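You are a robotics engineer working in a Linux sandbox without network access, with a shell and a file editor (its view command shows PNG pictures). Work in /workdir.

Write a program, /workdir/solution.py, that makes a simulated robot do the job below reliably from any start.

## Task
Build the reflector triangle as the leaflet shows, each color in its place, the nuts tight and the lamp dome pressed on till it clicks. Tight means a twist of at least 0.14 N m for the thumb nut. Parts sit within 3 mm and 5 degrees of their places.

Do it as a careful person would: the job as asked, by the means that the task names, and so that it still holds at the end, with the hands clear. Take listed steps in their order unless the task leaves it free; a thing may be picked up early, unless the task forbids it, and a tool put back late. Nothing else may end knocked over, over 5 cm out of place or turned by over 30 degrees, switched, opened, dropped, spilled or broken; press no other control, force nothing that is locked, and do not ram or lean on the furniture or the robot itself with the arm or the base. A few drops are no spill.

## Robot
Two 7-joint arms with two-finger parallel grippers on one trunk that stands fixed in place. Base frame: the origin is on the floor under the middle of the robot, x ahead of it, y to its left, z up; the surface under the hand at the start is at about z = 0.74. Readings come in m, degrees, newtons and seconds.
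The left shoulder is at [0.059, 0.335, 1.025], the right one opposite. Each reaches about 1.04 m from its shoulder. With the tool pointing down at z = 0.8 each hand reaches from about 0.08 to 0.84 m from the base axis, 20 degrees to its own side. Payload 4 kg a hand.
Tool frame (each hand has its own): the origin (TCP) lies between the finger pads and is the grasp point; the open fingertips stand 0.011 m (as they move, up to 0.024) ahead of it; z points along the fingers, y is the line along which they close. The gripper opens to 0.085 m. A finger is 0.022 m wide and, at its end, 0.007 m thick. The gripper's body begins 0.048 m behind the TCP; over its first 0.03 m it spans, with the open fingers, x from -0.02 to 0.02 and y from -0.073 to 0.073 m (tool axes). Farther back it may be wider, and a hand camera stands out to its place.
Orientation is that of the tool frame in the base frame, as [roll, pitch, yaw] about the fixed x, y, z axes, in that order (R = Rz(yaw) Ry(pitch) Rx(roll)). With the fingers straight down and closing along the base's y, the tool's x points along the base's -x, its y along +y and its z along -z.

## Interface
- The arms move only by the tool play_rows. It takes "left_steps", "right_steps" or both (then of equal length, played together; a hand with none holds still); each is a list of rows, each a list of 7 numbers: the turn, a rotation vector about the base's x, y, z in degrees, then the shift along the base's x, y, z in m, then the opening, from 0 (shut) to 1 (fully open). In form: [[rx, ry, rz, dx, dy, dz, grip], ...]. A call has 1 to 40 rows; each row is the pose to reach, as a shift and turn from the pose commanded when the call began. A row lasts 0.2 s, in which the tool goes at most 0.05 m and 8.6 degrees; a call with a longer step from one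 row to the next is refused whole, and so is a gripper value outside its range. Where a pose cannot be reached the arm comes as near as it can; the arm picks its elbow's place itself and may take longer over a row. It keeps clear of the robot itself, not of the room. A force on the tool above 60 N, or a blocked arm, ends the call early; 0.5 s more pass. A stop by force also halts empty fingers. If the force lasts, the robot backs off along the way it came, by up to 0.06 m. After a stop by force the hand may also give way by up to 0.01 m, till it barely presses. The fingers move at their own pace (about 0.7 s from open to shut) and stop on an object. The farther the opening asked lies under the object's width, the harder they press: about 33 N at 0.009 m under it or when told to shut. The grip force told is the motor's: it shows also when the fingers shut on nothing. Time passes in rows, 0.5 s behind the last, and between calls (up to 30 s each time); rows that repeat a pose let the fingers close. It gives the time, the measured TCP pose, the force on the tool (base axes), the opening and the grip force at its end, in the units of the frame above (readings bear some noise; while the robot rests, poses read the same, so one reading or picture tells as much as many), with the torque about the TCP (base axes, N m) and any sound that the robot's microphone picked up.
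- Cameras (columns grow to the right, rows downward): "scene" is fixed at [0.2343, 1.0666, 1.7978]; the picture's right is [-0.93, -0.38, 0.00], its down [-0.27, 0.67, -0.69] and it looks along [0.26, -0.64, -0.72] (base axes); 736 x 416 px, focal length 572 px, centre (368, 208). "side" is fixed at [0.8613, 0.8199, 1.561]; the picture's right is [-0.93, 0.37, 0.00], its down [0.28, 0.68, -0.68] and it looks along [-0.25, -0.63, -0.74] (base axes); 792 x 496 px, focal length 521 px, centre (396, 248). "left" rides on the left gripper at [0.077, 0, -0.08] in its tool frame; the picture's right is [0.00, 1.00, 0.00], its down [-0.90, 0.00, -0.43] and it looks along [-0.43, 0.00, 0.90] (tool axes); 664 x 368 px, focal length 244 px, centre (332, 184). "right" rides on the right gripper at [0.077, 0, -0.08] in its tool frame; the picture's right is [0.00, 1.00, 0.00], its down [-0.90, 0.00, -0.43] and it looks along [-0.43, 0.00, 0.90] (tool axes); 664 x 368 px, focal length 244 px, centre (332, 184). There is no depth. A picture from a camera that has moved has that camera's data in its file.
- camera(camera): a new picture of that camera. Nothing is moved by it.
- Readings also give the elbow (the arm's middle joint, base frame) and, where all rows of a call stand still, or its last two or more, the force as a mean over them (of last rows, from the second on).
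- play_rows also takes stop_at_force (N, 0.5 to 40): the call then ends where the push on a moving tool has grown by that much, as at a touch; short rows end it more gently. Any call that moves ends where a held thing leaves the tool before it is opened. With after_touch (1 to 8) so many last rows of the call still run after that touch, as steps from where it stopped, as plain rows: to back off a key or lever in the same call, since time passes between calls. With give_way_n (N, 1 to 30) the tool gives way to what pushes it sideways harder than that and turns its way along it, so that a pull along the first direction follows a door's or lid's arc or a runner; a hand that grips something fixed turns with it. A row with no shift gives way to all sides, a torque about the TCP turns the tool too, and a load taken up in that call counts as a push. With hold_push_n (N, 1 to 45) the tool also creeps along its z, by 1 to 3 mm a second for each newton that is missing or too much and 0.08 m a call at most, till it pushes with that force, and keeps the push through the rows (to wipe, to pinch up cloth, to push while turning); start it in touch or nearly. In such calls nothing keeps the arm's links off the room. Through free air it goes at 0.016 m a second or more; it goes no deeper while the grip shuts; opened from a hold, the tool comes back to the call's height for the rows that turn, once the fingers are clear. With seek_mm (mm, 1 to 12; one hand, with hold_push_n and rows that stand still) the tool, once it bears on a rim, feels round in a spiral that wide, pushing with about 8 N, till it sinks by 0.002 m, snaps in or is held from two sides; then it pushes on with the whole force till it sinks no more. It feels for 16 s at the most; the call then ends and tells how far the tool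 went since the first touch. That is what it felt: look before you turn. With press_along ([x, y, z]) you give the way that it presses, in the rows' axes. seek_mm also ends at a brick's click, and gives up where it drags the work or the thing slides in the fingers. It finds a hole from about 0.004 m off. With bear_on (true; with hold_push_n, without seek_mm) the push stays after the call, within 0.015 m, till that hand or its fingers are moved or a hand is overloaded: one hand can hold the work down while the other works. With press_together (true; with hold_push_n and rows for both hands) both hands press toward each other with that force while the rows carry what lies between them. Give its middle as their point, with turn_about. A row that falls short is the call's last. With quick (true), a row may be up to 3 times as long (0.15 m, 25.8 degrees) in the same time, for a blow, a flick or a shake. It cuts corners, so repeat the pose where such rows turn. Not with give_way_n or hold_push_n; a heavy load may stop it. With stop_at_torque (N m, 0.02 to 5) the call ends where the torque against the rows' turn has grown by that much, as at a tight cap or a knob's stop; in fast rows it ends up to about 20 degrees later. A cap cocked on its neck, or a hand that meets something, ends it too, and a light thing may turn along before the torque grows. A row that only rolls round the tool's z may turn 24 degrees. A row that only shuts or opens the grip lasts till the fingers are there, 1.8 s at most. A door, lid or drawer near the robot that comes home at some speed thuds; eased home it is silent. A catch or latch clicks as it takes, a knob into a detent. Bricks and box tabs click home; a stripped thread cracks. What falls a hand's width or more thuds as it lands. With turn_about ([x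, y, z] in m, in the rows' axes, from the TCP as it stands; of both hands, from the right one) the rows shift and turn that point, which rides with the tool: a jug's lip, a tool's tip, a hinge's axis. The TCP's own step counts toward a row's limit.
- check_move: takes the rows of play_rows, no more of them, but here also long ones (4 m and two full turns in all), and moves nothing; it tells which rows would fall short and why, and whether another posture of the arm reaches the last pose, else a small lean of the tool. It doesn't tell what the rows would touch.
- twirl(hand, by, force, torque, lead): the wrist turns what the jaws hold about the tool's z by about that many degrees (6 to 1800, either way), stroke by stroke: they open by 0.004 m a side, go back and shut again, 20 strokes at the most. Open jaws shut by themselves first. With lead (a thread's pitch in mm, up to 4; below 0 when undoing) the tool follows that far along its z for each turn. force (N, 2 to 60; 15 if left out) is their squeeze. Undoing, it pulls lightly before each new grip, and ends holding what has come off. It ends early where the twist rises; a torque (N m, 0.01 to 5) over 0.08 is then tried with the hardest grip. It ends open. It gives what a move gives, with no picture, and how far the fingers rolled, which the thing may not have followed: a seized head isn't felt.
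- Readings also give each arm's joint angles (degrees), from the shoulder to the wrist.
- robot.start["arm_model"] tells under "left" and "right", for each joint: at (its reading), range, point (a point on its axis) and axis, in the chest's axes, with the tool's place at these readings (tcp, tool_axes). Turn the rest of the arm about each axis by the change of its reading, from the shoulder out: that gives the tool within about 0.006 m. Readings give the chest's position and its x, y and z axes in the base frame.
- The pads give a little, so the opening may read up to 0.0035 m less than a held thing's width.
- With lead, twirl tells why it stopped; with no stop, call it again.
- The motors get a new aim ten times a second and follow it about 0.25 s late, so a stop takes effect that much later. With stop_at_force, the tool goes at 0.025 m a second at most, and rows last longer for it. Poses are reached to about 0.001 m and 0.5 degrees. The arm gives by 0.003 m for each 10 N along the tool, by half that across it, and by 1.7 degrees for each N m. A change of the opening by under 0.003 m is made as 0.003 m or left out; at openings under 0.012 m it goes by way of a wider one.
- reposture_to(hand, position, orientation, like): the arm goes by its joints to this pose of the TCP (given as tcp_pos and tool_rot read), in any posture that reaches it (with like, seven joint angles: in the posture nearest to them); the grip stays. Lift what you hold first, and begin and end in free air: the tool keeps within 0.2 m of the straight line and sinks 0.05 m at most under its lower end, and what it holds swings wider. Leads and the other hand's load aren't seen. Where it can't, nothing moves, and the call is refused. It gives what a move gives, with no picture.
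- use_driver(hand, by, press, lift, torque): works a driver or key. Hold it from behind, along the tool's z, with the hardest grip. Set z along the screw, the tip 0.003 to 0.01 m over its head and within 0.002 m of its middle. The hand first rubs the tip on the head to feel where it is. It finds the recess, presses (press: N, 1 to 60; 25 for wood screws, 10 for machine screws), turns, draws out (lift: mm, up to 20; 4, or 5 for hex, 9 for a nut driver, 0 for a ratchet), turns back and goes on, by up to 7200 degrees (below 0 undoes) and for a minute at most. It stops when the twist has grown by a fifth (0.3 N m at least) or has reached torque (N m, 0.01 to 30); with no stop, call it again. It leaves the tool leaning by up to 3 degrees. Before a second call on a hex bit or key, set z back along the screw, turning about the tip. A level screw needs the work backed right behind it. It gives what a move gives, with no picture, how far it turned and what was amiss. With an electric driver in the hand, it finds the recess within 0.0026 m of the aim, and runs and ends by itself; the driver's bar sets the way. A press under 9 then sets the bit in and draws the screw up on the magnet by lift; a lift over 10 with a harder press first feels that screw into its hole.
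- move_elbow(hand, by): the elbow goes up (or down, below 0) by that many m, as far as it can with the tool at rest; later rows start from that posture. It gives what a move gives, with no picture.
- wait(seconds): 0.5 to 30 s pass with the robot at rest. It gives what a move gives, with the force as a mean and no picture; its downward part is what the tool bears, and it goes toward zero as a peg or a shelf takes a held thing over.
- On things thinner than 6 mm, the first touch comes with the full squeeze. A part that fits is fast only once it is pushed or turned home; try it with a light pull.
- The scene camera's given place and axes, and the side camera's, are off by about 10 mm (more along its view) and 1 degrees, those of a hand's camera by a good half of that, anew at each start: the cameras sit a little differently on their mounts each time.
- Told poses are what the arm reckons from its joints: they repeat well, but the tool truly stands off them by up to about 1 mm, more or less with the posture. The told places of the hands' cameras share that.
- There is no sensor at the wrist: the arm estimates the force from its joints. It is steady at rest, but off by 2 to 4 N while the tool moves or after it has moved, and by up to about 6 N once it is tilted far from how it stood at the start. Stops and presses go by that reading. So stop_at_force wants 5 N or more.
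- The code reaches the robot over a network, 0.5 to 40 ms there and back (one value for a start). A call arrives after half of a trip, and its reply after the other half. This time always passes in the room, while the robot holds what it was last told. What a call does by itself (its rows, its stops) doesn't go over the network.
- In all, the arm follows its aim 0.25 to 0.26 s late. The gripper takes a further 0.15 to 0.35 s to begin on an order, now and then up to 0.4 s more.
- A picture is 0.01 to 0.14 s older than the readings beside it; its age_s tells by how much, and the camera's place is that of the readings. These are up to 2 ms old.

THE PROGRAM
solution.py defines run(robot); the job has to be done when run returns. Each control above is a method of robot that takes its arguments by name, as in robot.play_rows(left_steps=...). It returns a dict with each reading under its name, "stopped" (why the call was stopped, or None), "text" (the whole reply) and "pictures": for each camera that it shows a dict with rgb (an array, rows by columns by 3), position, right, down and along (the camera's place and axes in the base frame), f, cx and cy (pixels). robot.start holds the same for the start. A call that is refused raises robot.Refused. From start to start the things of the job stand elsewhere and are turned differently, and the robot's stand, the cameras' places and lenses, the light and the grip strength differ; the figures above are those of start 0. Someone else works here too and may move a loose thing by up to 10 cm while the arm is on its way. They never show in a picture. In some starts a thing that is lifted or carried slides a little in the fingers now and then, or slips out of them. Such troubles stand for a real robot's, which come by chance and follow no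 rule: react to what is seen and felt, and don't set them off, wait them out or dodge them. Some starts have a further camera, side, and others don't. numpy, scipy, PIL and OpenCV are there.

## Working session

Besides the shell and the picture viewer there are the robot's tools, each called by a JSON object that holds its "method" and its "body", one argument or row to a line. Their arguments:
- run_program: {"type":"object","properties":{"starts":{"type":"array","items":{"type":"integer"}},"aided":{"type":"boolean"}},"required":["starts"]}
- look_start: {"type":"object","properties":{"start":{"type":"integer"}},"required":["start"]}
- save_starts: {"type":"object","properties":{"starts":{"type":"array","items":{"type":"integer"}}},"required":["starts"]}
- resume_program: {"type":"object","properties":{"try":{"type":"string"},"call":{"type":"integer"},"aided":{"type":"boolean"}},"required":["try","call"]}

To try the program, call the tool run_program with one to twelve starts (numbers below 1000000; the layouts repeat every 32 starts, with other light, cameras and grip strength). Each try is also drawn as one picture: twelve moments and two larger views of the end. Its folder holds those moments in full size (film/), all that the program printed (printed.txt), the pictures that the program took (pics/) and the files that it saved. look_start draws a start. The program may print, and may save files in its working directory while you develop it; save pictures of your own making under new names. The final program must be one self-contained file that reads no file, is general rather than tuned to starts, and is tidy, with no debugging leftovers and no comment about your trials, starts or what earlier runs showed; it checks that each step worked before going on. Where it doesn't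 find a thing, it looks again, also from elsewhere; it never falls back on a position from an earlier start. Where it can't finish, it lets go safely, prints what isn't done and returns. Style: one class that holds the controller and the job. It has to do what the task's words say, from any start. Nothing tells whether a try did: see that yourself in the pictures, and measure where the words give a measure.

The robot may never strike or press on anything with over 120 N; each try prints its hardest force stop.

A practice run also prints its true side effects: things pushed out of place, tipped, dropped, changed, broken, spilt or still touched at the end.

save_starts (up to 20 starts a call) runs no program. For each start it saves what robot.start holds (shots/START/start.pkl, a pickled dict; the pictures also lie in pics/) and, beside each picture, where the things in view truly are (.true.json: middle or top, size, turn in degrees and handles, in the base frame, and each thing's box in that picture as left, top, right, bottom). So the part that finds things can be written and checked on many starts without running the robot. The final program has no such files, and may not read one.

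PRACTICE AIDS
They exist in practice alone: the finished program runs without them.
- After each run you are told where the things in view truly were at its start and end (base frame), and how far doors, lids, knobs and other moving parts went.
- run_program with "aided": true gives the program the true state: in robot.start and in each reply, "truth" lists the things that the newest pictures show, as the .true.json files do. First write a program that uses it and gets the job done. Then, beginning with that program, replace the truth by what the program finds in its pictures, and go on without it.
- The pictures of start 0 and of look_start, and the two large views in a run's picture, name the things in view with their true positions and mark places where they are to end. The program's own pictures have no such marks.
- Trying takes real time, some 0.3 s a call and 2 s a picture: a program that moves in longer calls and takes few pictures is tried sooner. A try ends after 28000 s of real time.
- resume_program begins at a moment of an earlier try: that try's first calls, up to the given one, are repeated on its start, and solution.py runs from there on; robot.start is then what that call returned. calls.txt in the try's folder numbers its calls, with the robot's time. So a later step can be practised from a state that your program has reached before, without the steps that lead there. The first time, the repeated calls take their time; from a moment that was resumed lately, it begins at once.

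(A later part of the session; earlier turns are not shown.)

```bash
cd /workdir && ls && wc -l src/*.py && cat tools/build.py
```

```text
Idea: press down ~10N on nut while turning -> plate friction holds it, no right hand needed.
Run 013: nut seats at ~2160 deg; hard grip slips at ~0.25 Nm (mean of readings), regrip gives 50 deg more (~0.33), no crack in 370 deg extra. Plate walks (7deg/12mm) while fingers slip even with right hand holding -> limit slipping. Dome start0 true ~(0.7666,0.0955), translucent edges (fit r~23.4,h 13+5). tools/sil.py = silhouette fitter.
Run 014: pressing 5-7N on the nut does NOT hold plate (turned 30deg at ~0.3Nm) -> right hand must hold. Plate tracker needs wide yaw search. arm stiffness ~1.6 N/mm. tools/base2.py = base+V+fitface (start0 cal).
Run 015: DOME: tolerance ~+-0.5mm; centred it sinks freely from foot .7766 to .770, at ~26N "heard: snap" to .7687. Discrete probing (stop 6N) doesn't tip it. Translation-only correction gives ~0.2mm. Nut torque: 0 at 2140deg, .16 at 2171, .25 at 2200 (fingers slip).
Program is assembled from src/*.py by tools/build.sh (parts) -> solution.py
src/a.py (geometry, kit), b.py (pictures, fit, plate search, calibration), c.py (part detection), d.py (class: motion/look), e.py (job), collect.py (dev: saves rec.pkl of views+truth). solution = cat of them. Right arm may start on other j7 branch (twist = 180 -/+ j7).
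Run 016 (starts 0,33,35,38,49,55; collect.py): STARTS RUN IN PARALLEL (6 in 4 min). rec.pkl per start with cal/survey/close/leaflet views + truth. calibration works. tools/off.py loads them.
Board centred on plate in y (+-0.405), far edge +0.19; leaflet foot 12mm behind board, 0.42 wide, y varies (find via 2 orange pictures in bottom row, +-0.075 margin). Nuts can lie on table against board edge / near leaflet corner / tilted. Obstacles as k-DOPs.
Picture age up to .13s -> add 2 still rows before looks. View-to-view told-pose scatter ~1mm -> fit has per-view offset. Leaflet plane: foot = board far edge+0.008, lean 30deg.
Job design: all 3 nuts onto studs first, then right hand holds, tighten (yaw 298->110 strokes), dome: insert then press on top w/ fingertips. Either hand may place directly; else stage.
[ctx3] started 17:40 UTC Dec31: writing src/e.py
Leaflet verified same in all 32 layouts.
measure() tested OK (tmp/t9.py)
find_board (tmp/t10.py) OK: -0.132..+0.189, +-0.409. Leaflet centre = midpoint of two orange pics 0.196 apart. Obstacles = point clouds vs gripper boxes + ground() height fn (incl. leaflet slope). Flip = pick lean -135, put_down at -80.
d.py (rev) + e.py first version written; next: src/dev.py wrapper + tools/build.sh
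tools/build.py dev STOPKIND MAXTROUBLES [rundir clock] | final ; src/dev.py wrapper logs to log.txt, rec.pkl(meta+snapshots)
pics
runs
shots
solution.py
src
src_022
start0
tmp
tools
  174 src/a.py
  337 src/b.py
  122 src/c.py
   33 src/collect.py
  359 src/d.py
   76 src/dev.py
  495 src/e.py
 1596 total
# usage: build.py final | build.py dev STOP [MAXT] [rundir clock] ; HOOK from env HOOK=file
import sys,pickle,base64,zlib,os
src=''.join(open(f'/workdir/src/{n}.py').read() for n in 'abcde')
if sys.argv[1]=='dev':
    st=None
    if len(sys.argv)>4:
        D=pickle.load(open(sys.argv[4]+'/rec.pkl','rb'));c,s=min(D['snaps'],key=lambda x:abs(x[0]-float(sys.argv[5])));st=base64.b64encode(zlib.compress(s))
        print(c,[l.strip() for l in open(sys.argv[4]+'/calls.txt') if abs(float(l.split()[1])-c)<0.3])
    src+=f'\nSTOP={sys.argv[2]!r};MAXT={sys.argv[3] if len(sys.argv)>3 else 8};STATE={st!r};CAP={os.environ.get("CAP",4200)};HOOK=None\n'+(open(os.environ['HOOK']).read() if 'HOOK' in os.environ else '')+open('/workdir/src/dev.py').read()
open('/workdir/solution.py','w').write(src);compile(src,'s','exec')
```

```bash
cd /workdir && cat src/a.py src/b.py
```

```text
"""Builds the reflector triangle.

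The order is the leaflet's: white, red and yellow reflectors, flasher, face plate, thumb nuts, lamp dome.
Everything is located with the hand cameras, which are first calibrated on the back plate.
Lengths are in metres and angles in degrees; the pose of a round part is its foot and its axis.
"""
from itertools import product
from types import SimpleNamespace

import cv2
import numpy as np
from scipy import ndimage
from scipy.optimize import least_squares
from scipy.spatial import cKDTree
from scipy.spatial.transform import Rotation

UP = np.array([0.0, 0.0, 1.0])
MM = 0.001


# ---------------------------------------------------------------- geometry

def norm(v):
    return np.linalg.norm(v, axis=-1)


def unit(v):
    return v / (norm(v)[..., None] + 1e-12)


def dot(a, b):
    return (a * b).sum(-1)


def heading(degrees):
    a = np.radians(degrees)
    return np.stack([np.cos(a), np.sin(a), 0 * a], -1)


def bearing(v):
    return np.degrees(np.arctan2(v[1], v[0]))


def angle(a, b):
    return np.degrees(np.arccos(np.clip(dot(a, b), -1, 1)))


def turn(vector):
    return cv2.Rodrigues(np.radians(np.array(vector, float)))[0]


def turn_vector(matrix):
    return Rotation.from_matrix(matrix).as_rotvec(degrees=True)


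def swing(a, b):
    """The least turn that takes direction a to direction b."""
    return turn(unit(np.cross(a, b)) * angle(a, b))


def tool_axes(yaw, lean=0.0):
    """Fingers down. At yaw 0 the camera is on the robot's side; a positive lean lowers the camera."""
    return turn(UP * yaw) @ turn([0, -lean, 0]) @ np.diag([-1.0, 1.0, -1.0])


def at_height(point, z):
    return np.array([point[0], point[1], z])


def grid(*axes):
    return np.stack(np.meshgrid(*axes, indexing="ij"), -1)


# ---------------------------------------------------------------- the gripper

FULL_OPENING = 0.085
UPPER_ARM, FOREARM, WRIST = 0.42, 0.314, 0.31
LEAN_LIMITS = (-80, 45)
PADS = 0.018
CAMERA = np.array([0.077, 0.0, -0.08])
CAMERA_AND_WRIST = MM * np.array([[[40, -45, -120], [100, 45, -68]], [[-34, -45, -105], [40, 45, -78]],
                                  [[-57, -45, -140], [40, 45, -105]], [[-48, -48, -360], [48, 48, -140]]])


def fingertip(opening):
    """How far the fingertips stand ahead of the TCP."""
    return np.sqrt(0.057 ** 2 - (opening / 2 - 0.006) ** 2) - 0.033


def gripper_boxes(opening):
    """The fingers, knuckles and palm as boxes (two opposite corners each) in the tool frame."""
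    finger = MM * np.array([[[-11, 0, -38], [11, 7, 0]],
                            [[-7.5, 7, -40], [7.5, 14.5, -6]],
                            [[-19, -1, -60], [19, 20, -42]],
                            [[-19, -6, -80], [19, 34, -50]]]) + [0, opening / 2, fingertip(opening)]
    palm = MM * np.array([[[-20, -45, -78], [20, 45, -48]]])
    return np.concatenate([finger, finger * [1, -1, 1], palm])


def hand_boxes(opening):
    return np.concatenate([gripper_boxes(opening), CAMERA_AND_WRIST])


def box_corners(boxes):
    return np.where(grid([0, 1], [0, 1], [0, 1]).reshape(8, 3), boxes[:, :1], boxes[:, 1:])


# ---------------------------------------------------------------- the kit

def round_part(width, hold, *sections):
    """A turned part: its width between the pads, the height at which it is held, and its convex sections
    from the foot up, each a colour and a profile of (radius, height). All in millimetres."""
    sections = [(colour, MM * np.array(profile)) for colour, profile in sections]
    profile = np.vstack([profile for _, profile in sections])
    return SimpleNamespace(width=width * MM, hold=hold * MM, sections=sections, profile=profile,
                           radius=profile[:, 0].max(), height=profile[:, 1].max())


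def reflector(colour):
    return round_part(29.2, 10.5, ("grey", [(18, 0), (18, 4)]), (colour, [(15.1, 4), (14.2, 14.8), (8.5, 17), (0, 18)]))


PARTS = {
    "white": reflector("pale"),
    "red": reflector("red"),
    "yellow": reflector("yellow"),
    "flasher": round_part(30.8, 11, ("green", [(20, 0), (20, 4)]), ("green", [(15.6, 4), (15.6, 14.7), (0, 18)])),
    "nut": round_part(22, 10, ("dark", [(6, 0), (6, 6.5)]), ("dark", [(11, 6.5), (11, 15.5)])),
    "dome": round_part(48.8, 7, ("red", [(23.6, 0), (23.9, 7.5), (23.4, 12.6), (21.5, 16.1), (18.5, 18.7),
                                         (14.3, 20.5), (0, 22.2)])),
}

CORNERS = 0.1155 * heading(np.array([0.0, 120.0, 240.0, 0.0]))
SEATS = np.array([CORNERS[k] + (CORNERS[k + 1] - CORNERS[k]) * i / 4 for k in range(3) for i in range(4)])
SEAT_COLOURS = ["white", "red", "yellow", "red"] * 3
STUDS = 0.048 * heading(np.array([0.0, 120.0, 240.0]))
BORDER = 0.025


def plate_shape(thickness, colour, contrast, hole_radius=0.0):
    """A triangular plate: points of its top face's edges with their outward normals. The contrast weighs
    red, green and blue so that the plate is darker than what lies around it."""
    points, normals = [], []
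    for k in range(3):
        bend = heading(120 * k + np.linspace(-55, 55, 16))
        side = np.tile(heading(120.0 * k + 60), (44, 1))
        points += [CORNERS[k] + BORDER * bend, np.linspace(CORNERS[k], CORNERS[k + 1], 44) + BORDER * side]
        normals += [bend, side]
    if hole_radius:
        ring = heading(np.arange(0.0, 360, 20))
        points += [seat + hole_radius * ring for seat in SEATS]
        normals += [-ring] * len(SEATS)
    return SimpleNamespace(points=np.vstack(points), normals=np.vstack(normals), thickness=thickness,
                           colour=colour, contrast=np.float32(contrast))


PLATES = {
    "back": plate_shape(0.005, "dark", [0.4, 0.5, 0.1]),
    "face": plate_shape(0.003, "orange", [-1, 0.5, 0.5], hole_radius=0.0164),
    "fitted face": plate_shape(0.003, "orange", [-1, 0.5, 0.5]),
}
COLLAR = round_part(42.8, 9, ("orange", [(21, 0), (21, 14)]))
FACE_HEIGHT = 0.009


def make_slots():
    """Where each part goes, from the back plate's top and in the leaflet's order. A part sinks by `depth`
    into its place if it is no more than `play` off."""
    table = [(kind, seat, 4, 1.2) for kind in ("white", "red", "yellow")
             for seat, colour in zip(SEATS, SEAT_COLOURS) if colour == kind]
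    table += [("flasher", 0 * UP, 4, 1.0), ("face", FACE_HEIGHT * UP, 20, 0.6)]
    table += [("nut", stud + 0.015 * UP, 9, 0.7) for stud in STUDS] + [("dome", 0.016 * UP, 5.5, 0.5)]
    return [SimpleNamespace(kind=kind, offset=offset, depth=depth * MM, play=play * MM, filled=False, turned=0,
                            fast=kind not in ("nut", "dome")) for kind, offset, depth, play in table]


# ---------------------------------------------------------------- pictures

def make_view(picture, mount):
    axes = Rotation.from_matrix(np.array([picture["right"], picture["down"], picture["along"]]).T).as_matrix()
    view = SimpleNamespace(rgb=np.float32(picture["rgb"]), centre=np.array([picture["cx"], picture["cy"]]) - 0.5,
                           told=(np.array(picture["position"]), axes, picture["f"]))
    view.free = np.zeros(view.rgb.shape[:2], np.uint8)
    view.free[3:-3, 3:-3] = 1
    return remount(view, mount)


def remount(view, mount):
    """Corrects the told camera pose by the mount's turn, shift and focal length error."""
    position, axes, focal = view.told
    view.position = position + axes @ mount[3:6]
    view.axes = axes @ turn(mount[:3])
    view.focal = focal * (1 + mount[6])
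    return view


def project(view, points):
    local = (points - view.position) @ view.axes
    return view.centre + view.focal * local[..., :2] / np.maximum(local[..., 2:], 0.005)


def rays(view, pixels):
    flat = (pixels - view.centre) / view.focal
    return np.concatenate([flat, np.ones_like(flat[..., :1])], -1) @ view.axes.T


def sample(image, pixels, method=cv2.INTER_LINEAR):
    pixels = np.float32(np.clip(pixels, -10, 5000))
    return cv2.remap(image, pixels[..., 0], pixels[..., 1], method)


def in_sight(view, points):
    return sample(view.free, project(view, points)[None], cv2.INTER_NEAREST)[0] > 0


def hide(view, points):
    """Marks the convex body spanned by the points as blocking the view."""
    hull = cv2.convexHull(np.int32(np.round(project(view, points))))
    cv2.fillConvexPoly(view.free, hull, 0)
    cv2.polylines(view.free, [hull], True, 0, 5)


def ramp(value, zero, one):
    return np.clip((value - zero) / (one - zero), 0, 1)


def table_white(view):
    """The colour that this camera gives the bare table."""
    spots = grid(np.arange(0.32, 0.82, 0.005), np.arange(-0.45, 0.7, 0.005), [0.74]).reshape(-1, 3)
    colours = sample(view.rgb, project(view, spots[in_sight(view, spots)])[None])[0]
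    bright = colours[colours[:, 1] > 0.7 * np.percentile(colours[:, 1], 90)]
    blueness = bright[:, 2] / (bright[:, 0] + 1)
    return np.median(bright[blueness > 0.85 * np.percentile(blueness, 95)], axis=0)


EDGE_DIRECTIONS = 8
COLOURS = ["red", "orange", "yellow", "green", "pale", "grey", "dark", "wood", "table"]


def add_evidence(view, white):
    """Maps from -1 (against) to 1 (for): one for each direction of an edge, then one for each colour."""
    image = cv2.GaussianBlur(view.rgb, (0, 0), 1.0) / np.float32(white)
    r, g, b = np.moveaxis(image, -1, 0)
    value = np.maximum(np.maximum(r, g), b)
    saturation = (value - np.minimum(np.minimum(r, g), b)) / (value + 0.04)
    hue = (g - b) / np.maximum(r - b, 0.02)
    warm = r >= value
    neutral = ramp(saturation, 0.34, 0.2)
    colours = [warm * ramp(saturation, 0.25, 0.4) * ramp(hue, 0.26, 0.16),
               warm * ramp(saturation, 0.45, 0.6) * ramp(hue, 0.1, 0.18) * ramp(hue, 0.56, 0.48),
               warm * ramp(saturation, 0.56, 0.68) * ramp(hue, 0.48, 0.58),
               ramp((g - r) / (g + 0.04), 0.1, 0.25),
               neutral * ramp(value, 0.35, 0.5),
               neutral * ramp(value, 0.15, 0.45) * ramp(value, 1.15, 0.85),
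               ramp(saturation, 0.45, 0.3) * ramp(value, 0.6, 0.4),
               warm * ramp(saturation, 0.18, 0.3) * ramp(saturation, 0.7, 0.6) * ramp(hue, 0.35, 0.45),
               neutral * ramp(value, 0.55, 0.75)]
    dx, dy = cv2.Sobel(image, -1, 1, 0, scale=1 / 8), cv2.Sobel(image, -1, 0, 1, scale=1 / 8)
    xx, xy, yy = dot(dx, dx), dot(dx, dy), dot(dy, dy)
    soft = np.hypot(norm(cv2.GaussianBlur(dx, (0, 0), 3)), norm(cv2.GaussianBlur(dy, (0, 0), 3)))
    strong = ramp((np.sqrt(xx + yy) - 1.2 * soft) / (value + 0.3), 0.003, 0.016)
    edges = []
    for c, s, _ in np.float32(heading(np.arange(EDGE_DIRECTIONS) * 180 / EDGE_DIRECTIONS)):
        power = c * c * xx + 2 * c * s * xy + s * s * yy
        end = np.int32(np.round([2 * c, 2 * s]))
        crest = cv2.dilate(power, cv2.line(np.zeros((5, 5), np.uint8), 2 - end, 2 + end, 1))
        edges.append(strong * ramp(power / (xx + yy + 1e-9), 0.6, 0.85) * ramp(power / (crest + 1e-9), 0.3, 0.8))
    view.evidence = (2 * np.float32(edges + colours) - 1) * view.free
    view.image = view.rgb / np.float32(white)


def colour_map(view, colour):
    return view.evidence[EDGE_DIRECTIONS + COLOURS.index(colour)]


def find_edges(view, points, normals, reach, contrast=None):
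    """Searches up to `reach` pixels along each normal. Returns the edges' pixels and which were found."""
    pixels = project(view, points)
    steps = np.arange(-reach - 2, reach + 2.01, 0.25)
    lines = pixels[:, None] + steps[:, None] * normals[:, None]
    across = normals[:, None, ::-1] * [-1, 1]
    profiles = sum(sample(view.image, lines + k * across, cv2.INTER_CUBIC) for k in (-1, 0, 1)) / 3
    slopes = 4 * ndimage.gaussian_filter1d(profiles, 2.5, axis=1, order=1)
    strength = norm(slopes) if contrast is None else slopes @ contrast
    middle = strength[:, 8:-8]
    peaks = middle * (middle >= strength[:, 7:-9]) * (middle >= strength[:, 9:-7])
    best = (peaks * (1 - 0.4 * (steps[8:-8] / reach) ** 2)).argmax(1)
    edges = pixels + normals * steps[8:-8][best, None]
    unhidden = sample(view.free, edges[None], cv2.INTER_NEAREST)[0] > 0
    return edges, (peaks[np.arange(len(best)), best] > 0.018) & unhidden & in_sight(view, points)


# ---------------------------------------------------------------- outlines and fitting

def thing(kind, origin, axes=np.eye(3)):
    return SimpleNamespace(kind=kind, origin=np.array(origin, float), axes=axes, support=0.0, score=0.0)


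def tilt(body):
    return angle(body.axes[:, 2], UP)


def beyond(plate, points):
    """How far the points lie outside a plate's outline."""
    flat = ((points - plate.origin) @ plate.axes)[..., :2]
    radius = norm(CORNERS[0])
    return np.maximum((flat @ -unit(CORNERS)[:, :2].T).max(-1) - radius / 2, norm(flat) - radius) - BORDER


def revolved(profile):
    return (profile[:, None, :1] * heading(np.arange(0, 360, 22.5)) + profile[:, None, 1:] * UP).reshape(-1, 3)


def surface(body):
    """Points on the edges of a body."""
    if body.kind in PARTS:
        points = [revolved(PARTS[body.kind].profile)]
    elif body.kind == "back":
        points = [PLATES["back"].points, SEATS] + [stud + revolved(MM * np.array([(3, 14), (3, 26)])) for stud in STUDS]
    else:
        points = [PLATES["back"].points, SEATS, revolved(COLLAR.profile)]
    return body.origin + np.vstack(points) @ body.axes.T


def plate_outline(view, plate):
    """The plate's outline in this view: points, and their normals in the picture."""
    shape = PLATES[plate.kind]
    points, normals = plate.origin + shape.points @ plate.axes.T, shape.normals @ plate.axes.T
    wall_seen = dot(view.told[0] - points, normals) > 0
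    points = points - np.outer(wall_seen * shape.thickness, plate.axes[:, 2])
    along = unit(project(view, points + 1e-4 * np.cross(plate.axes[:, 2], normals)) - project(view, points))
    return points, along[:, ::-1] * [-1, 1]


def section_outlines(view, profile, feet, axes, count):
    """Outlines of one convex turned section in many poses: points, and their normals in the picture."""
    radii, heights = profile.T
    feet, axes = feet[:, None], axes[:, None]
    sight = unit(feet + axes * heights.mean() - view.position)
    right = unit(np.cross(view.axes[:, 1], sight))
    ring = heading(np.arange(count) * 360 / count)
    normals = outward = ring[:, :1] * right + ring[:, 1:2] * np.cross(sight, right)
    for _ in range(2):
        axial = dot(normals, axes)[..., None]
        radial = normals - axial * axes
        widest = (axial * heights + norm(radial)[..., None] * radii).argmax(-1)
        points = feet + heights[widest][..., None] * axes + radii[widest][..., None] * unit(radial)
        ray = points - view.position
        normals = unit(outward - sight * (dot(ray, outward) / dot(ray, sight))[..., None])
    return evenly(view, points)


def evenly(view, corners):
    """Evenly spaced points round closed polygons, and their normals in the picture."""
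    pixels, count = project(view, corners), corners.shape[1]
    sides = np.roll(pixels, -1, 1) - pixels
    ends = np.cumsum(norm(sides), 1)
    marks = ends[:, -1:] * (np.arange(count) + 0.5) / count
    side = np.arange(len(corners))[:, None], (ends[:, None, :-1] < marks[..., None]).sum(-1)
    rest = ((ends[side] - marks) / (norm(sides[side]) + 1e-9))[..., None]
    return rest * corners[side] + (1 - rest) * np.roll(corners, -1, 1)[side], unit(sides[side])[..., ::-1] * [1, -1]


def part_outlines(view, kind, feet, axes, count):
    """For each section of a part in many poses: its outline, pixels inside it, and what the other section hides."""
    layers = []
    for colour, profile in PARTS[kind].sections:
        points, normals = section_outlines(view, profile, feet, axes, count)
        pixels = project(view, points)
        middle = pixels.mean(1, keepdims=True)
        inner = middle + (pixels - middle) * np.resize([0.85, 0.5, 0.75], count)[:, None]
        shown = np.ones(pixels.shape[:2], bool)
        layers.append(SimpleNamespace(colour=colour, points=points, normals=normals, pixels=pixels, inner=inner,
                                      edge_shown=shown, inner_shown=shown))
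    if len(layers) == 2:
        from_above = dot(view.position - feet, axes) > PARTS[kind].sections[0][1][-1, 1]
        for back, front, behind in ((*layers, from_above), (*layers[::-1], ~from_above)):
            def outside(pixels):
                return (pixels @ front.normals.swapaxes(1, 2) - dot(front.pixels, front.normals)[:, None]).max(-1) > 0.5
            back.inner_shown = outside(back.inner) | ~behind[:, None]
            back.edge_shown = outside(back.pixels) | (~behind[:, None] & (back.colour != front.colour))
    return layers


def outline(view, body):
    if body.kind in PLATES:
        return plate_outline(view, body)
    layers = part_outlines(view, body.kind, body.origin[None], body.axes[None, :, 2], 48)
    return (np.vstack([layer.points[layer.edge_shown] for layer in layers]),
            np.vstack([layer.normals[layer.edge_shown] for layer in layers]))


def fit(views, body, slack, reaches=(3, 2, 1.5)):
    """Moves a body until its outline lies on the pictures' edges. `slack` is how far it may be off at first:
    along x, y, z in millimetres, then about x, y, z. The last view is trusted; the others may be shifted
    a little. The result's support is the share of its outline that was found."""
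    body = thing(body.kind, body.origin, body.axes)
    contrast = PLATES[body.kind].contrast if body.kind in PLATES else None
    prior = np.diag((np.r_[MM * np.array(slack[:3]), np.radians(slack[3:]), [0.5 * MM] * 3] + 1e-6) ** -2)
    moved = np.zeros(9)
    for reach in reaches:
        rows, misses, visible = [], [], 0
        for view in views:
            earlier = view is not views[-1]
            points, normals = outline(view, thing(body.kind, body.origin + earlier * moved[6:], body.axes))
            edges, found = find_edges(view, points, normals, reach, contrast)
            visible += in_sight(view, points).sum()
            pixels = project(view, points)
            slope = np.c_[view.focal * normals, -dot(normals, pixels - view.centre)] @ view.axes.T
            slope /= np.maximum((points - view.position) @ view.axes[:, 2:], 0.005)
            rows.append(np.c_[slope, np.cross(points - body.origin, slope), earlier * slope][found])
            misses.append(dot(edges - pixels, normals)[found])
        rows, misses, step = np.vstack(rows), np.concatenate(misses), np.zeros(9)
        for scale in (reach, reach / 2, reach / 3, reach / 3):
            weighted = rows.T * 0.5 / (1 + ((misses - rows @ step) / scale) ** 2)
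            step = np.linalg.solve(weighted @ rows + prior, weighted @ misses - prior @ moved)
        moved += step
        body.origin, body.axes = body.origin + step[:3], turn(np.degrees(step[3:6])) @ body.axes
        body.support = (abs(misses - rows @ step) < 0.9).sum() / max(visible, 20)
    return body


# ---------------------------------------------------------------- finding the plates, the board and the leaflet

def level_grid(z, cell):
    return grid(np.arange(0.15, 1.0, cell), np.arange(-0.6, 0.95, cell), [z])[:, :, 0]


def mosaic(views, colour, spots):
    """The evidence for a colour at each spot of a grid."""
    seen = sum(sample(np.float32(view.free), project(view, spots)) for view in views)
    return sum(sample(colour_map(view, colour), project(view, spots)) for view in views) / np.maximum(seen, 1)


def search_plate(views, kind, z):
    """The place and turn at which a triangle of the plate's colour best matches the pictures."""
    cell = 0.004
    spots = level_grid(z, cell)
    coloured = mosaic(views, PLATES[kind].colour, spots)
    offsets = grid(cell * np.arange(-40, 41), cell * np.arange(-40, 41), [0.0])[:, :, 0]
    options = []
    for yaw in range(-60, 60, 4):
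        outside = beyond(thing(kind, 0 * UP, turn(UP * yaw)), offsets)
        solid = (outside < 0) & (norm(offsets[:, :, None] - SEATS @ turn(-UP * yaw)).min(-1) > 0.018)
        around = (outside > 0) & (outside < 0.016)
        match = cv2.filter2D(coloured, -1, np.float32(solid / solid.sum() - 0.7 * around / around.sum()),
                             borderType=cv2.BORDER_CONSTANT)
        options.append((match.max(), yaw, spots.reshape(-1, 3)[match.argmax()]))
    _, yaw, spot = max(options, key=lambda option: option[0])
    return thing(kind, spot, turn(UP * yaw))


def find_board(views, plate):
    """The near right and far left corners of the wooden board's top."""
    spots = level_grid(plate.origin[2] - PLATES["back"].thickness, 0.002)
    gain = mosaic(views, "wood", spots) - mosaic(views, "pale", spots) - 0.3
    seed = np.array(np.unravel_index(norm(spots - plate.origin).argmin(), gain.shape))
    low, high = seed - 40, seed + 60
    for axis in (1, 0, 1, 0):
        running = np.cumsum(np.moveaxis(gain, axis, 0)[:, low[1 - axis]:high[1 - axis]].sum(1))
        low[axis], high[axis] = running[:seed[axis]].argmin(), seed[axis] + running[seed[axis]:].argmax()
    return np.array([spots[tuple(low)], spots[tuple(high)]]) + [MM, MM, 0]


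def find_table(views, board):
    """The y of the table's right and left edges."""
    spots = grid(np.arange(0.35, 0.8, 0.01), np.arange(-0.7, 1.1, 0.004), [board[0, 2] - BOARD_THICKNESS])[:, :, 0]
    y = spots[0, :, 1]
    running = np.cumsum(np.where((y > board[0, 1]) & (y < board[1, 1]), 1, mosaic(views, "table", spots).mean(0) - 0.1))
    return y[running.argmin()], y[running.argmax()]


LEAFLET_SLOPE = np.array([0.5, 0.0, 0.866])
LEAFLET_HALF = np.array([0.0, 0.215, 0.0])
BOARD_THICKNESS = 0.009
# The ends of the rails on which the board holds the face plate ready, from the board's far left corner.
RAILS = MM * np.array([[[-249, -103, 8], [-129, -103, 8]], [[-249, -175, 8], [-129, -175, 8]],
                       [[-104, -159, 8], [-104, -119, 8]]])


def find_leaflet(views, board):
    """The middle of the foot of the leaflet behind the board, from the two orange pictures in its lowest row."""
    feet = grid([board[1, 0] + 0.008], np.arange(board[0, 1], board[1, 1], 0.002), [board[1, 2] - BOARD_THICKNESS])[0]
    spots = feet + np.arange(0.025, 0.075, 0.002)[:, None] * LEAFLET_SLOPE
    printed = np.maximum(mosaic(views, "orange", spots), mosaic(views, "red", spots)).mean(1) + 1
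    pictures = ramp(abs(abs(np.arange(-75, 76)) - 49), 22, 0)
    return feet[np.correlate(printed, pictures, "same").argmax(), 0]


def calibrate_mount(views, plate):
    """Finds a hand camera's mount, and the back plate, from views all round it. Also returns the least
    share of the plate's outline that agrees in any of the views."""
    def placed(x):
        return thing("back", plate.origin + x[7:10], turn(UP * x[10]) @ plate.axes)

    def misses(x):
        return [(dot(project(view, outline(remount(view, x[:7]), placed(x))[0]) - edges, normals) + x[11])[found]
                for view, normals, edges, found in matches]

    spread = np.array([1, 1, 1, 0.008, 0.008, 0.008, 0.002, 0.02, 0.02, 0.02, 5, 0.3])
    x = np.zeros(12)
    for reach in (16, 8, 3, 2, 2):
        matches = []
        for view in views:
            points, normals = outline(remount(view, x[:7]), placed(x))
            matches.append((view, normals, *find_edges(view, points, normals, reach, PLATES["back"].contrast)))
        x = least_squares(lambda x: np.concatenate(misses(x) + [x / spread]), x, loss="cauchy",
                          f_scale=reach / 3, x_scale=spread, max_nfev=12).x
    agreement = min((abs(miss) < 1.5).sum() / max(in_sight(view, outline(view, placed(x))[0]).sum(), 30)
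                    for view, miss in zip(views, misses(x)))
    return x[:7], placed(x), agreement
```

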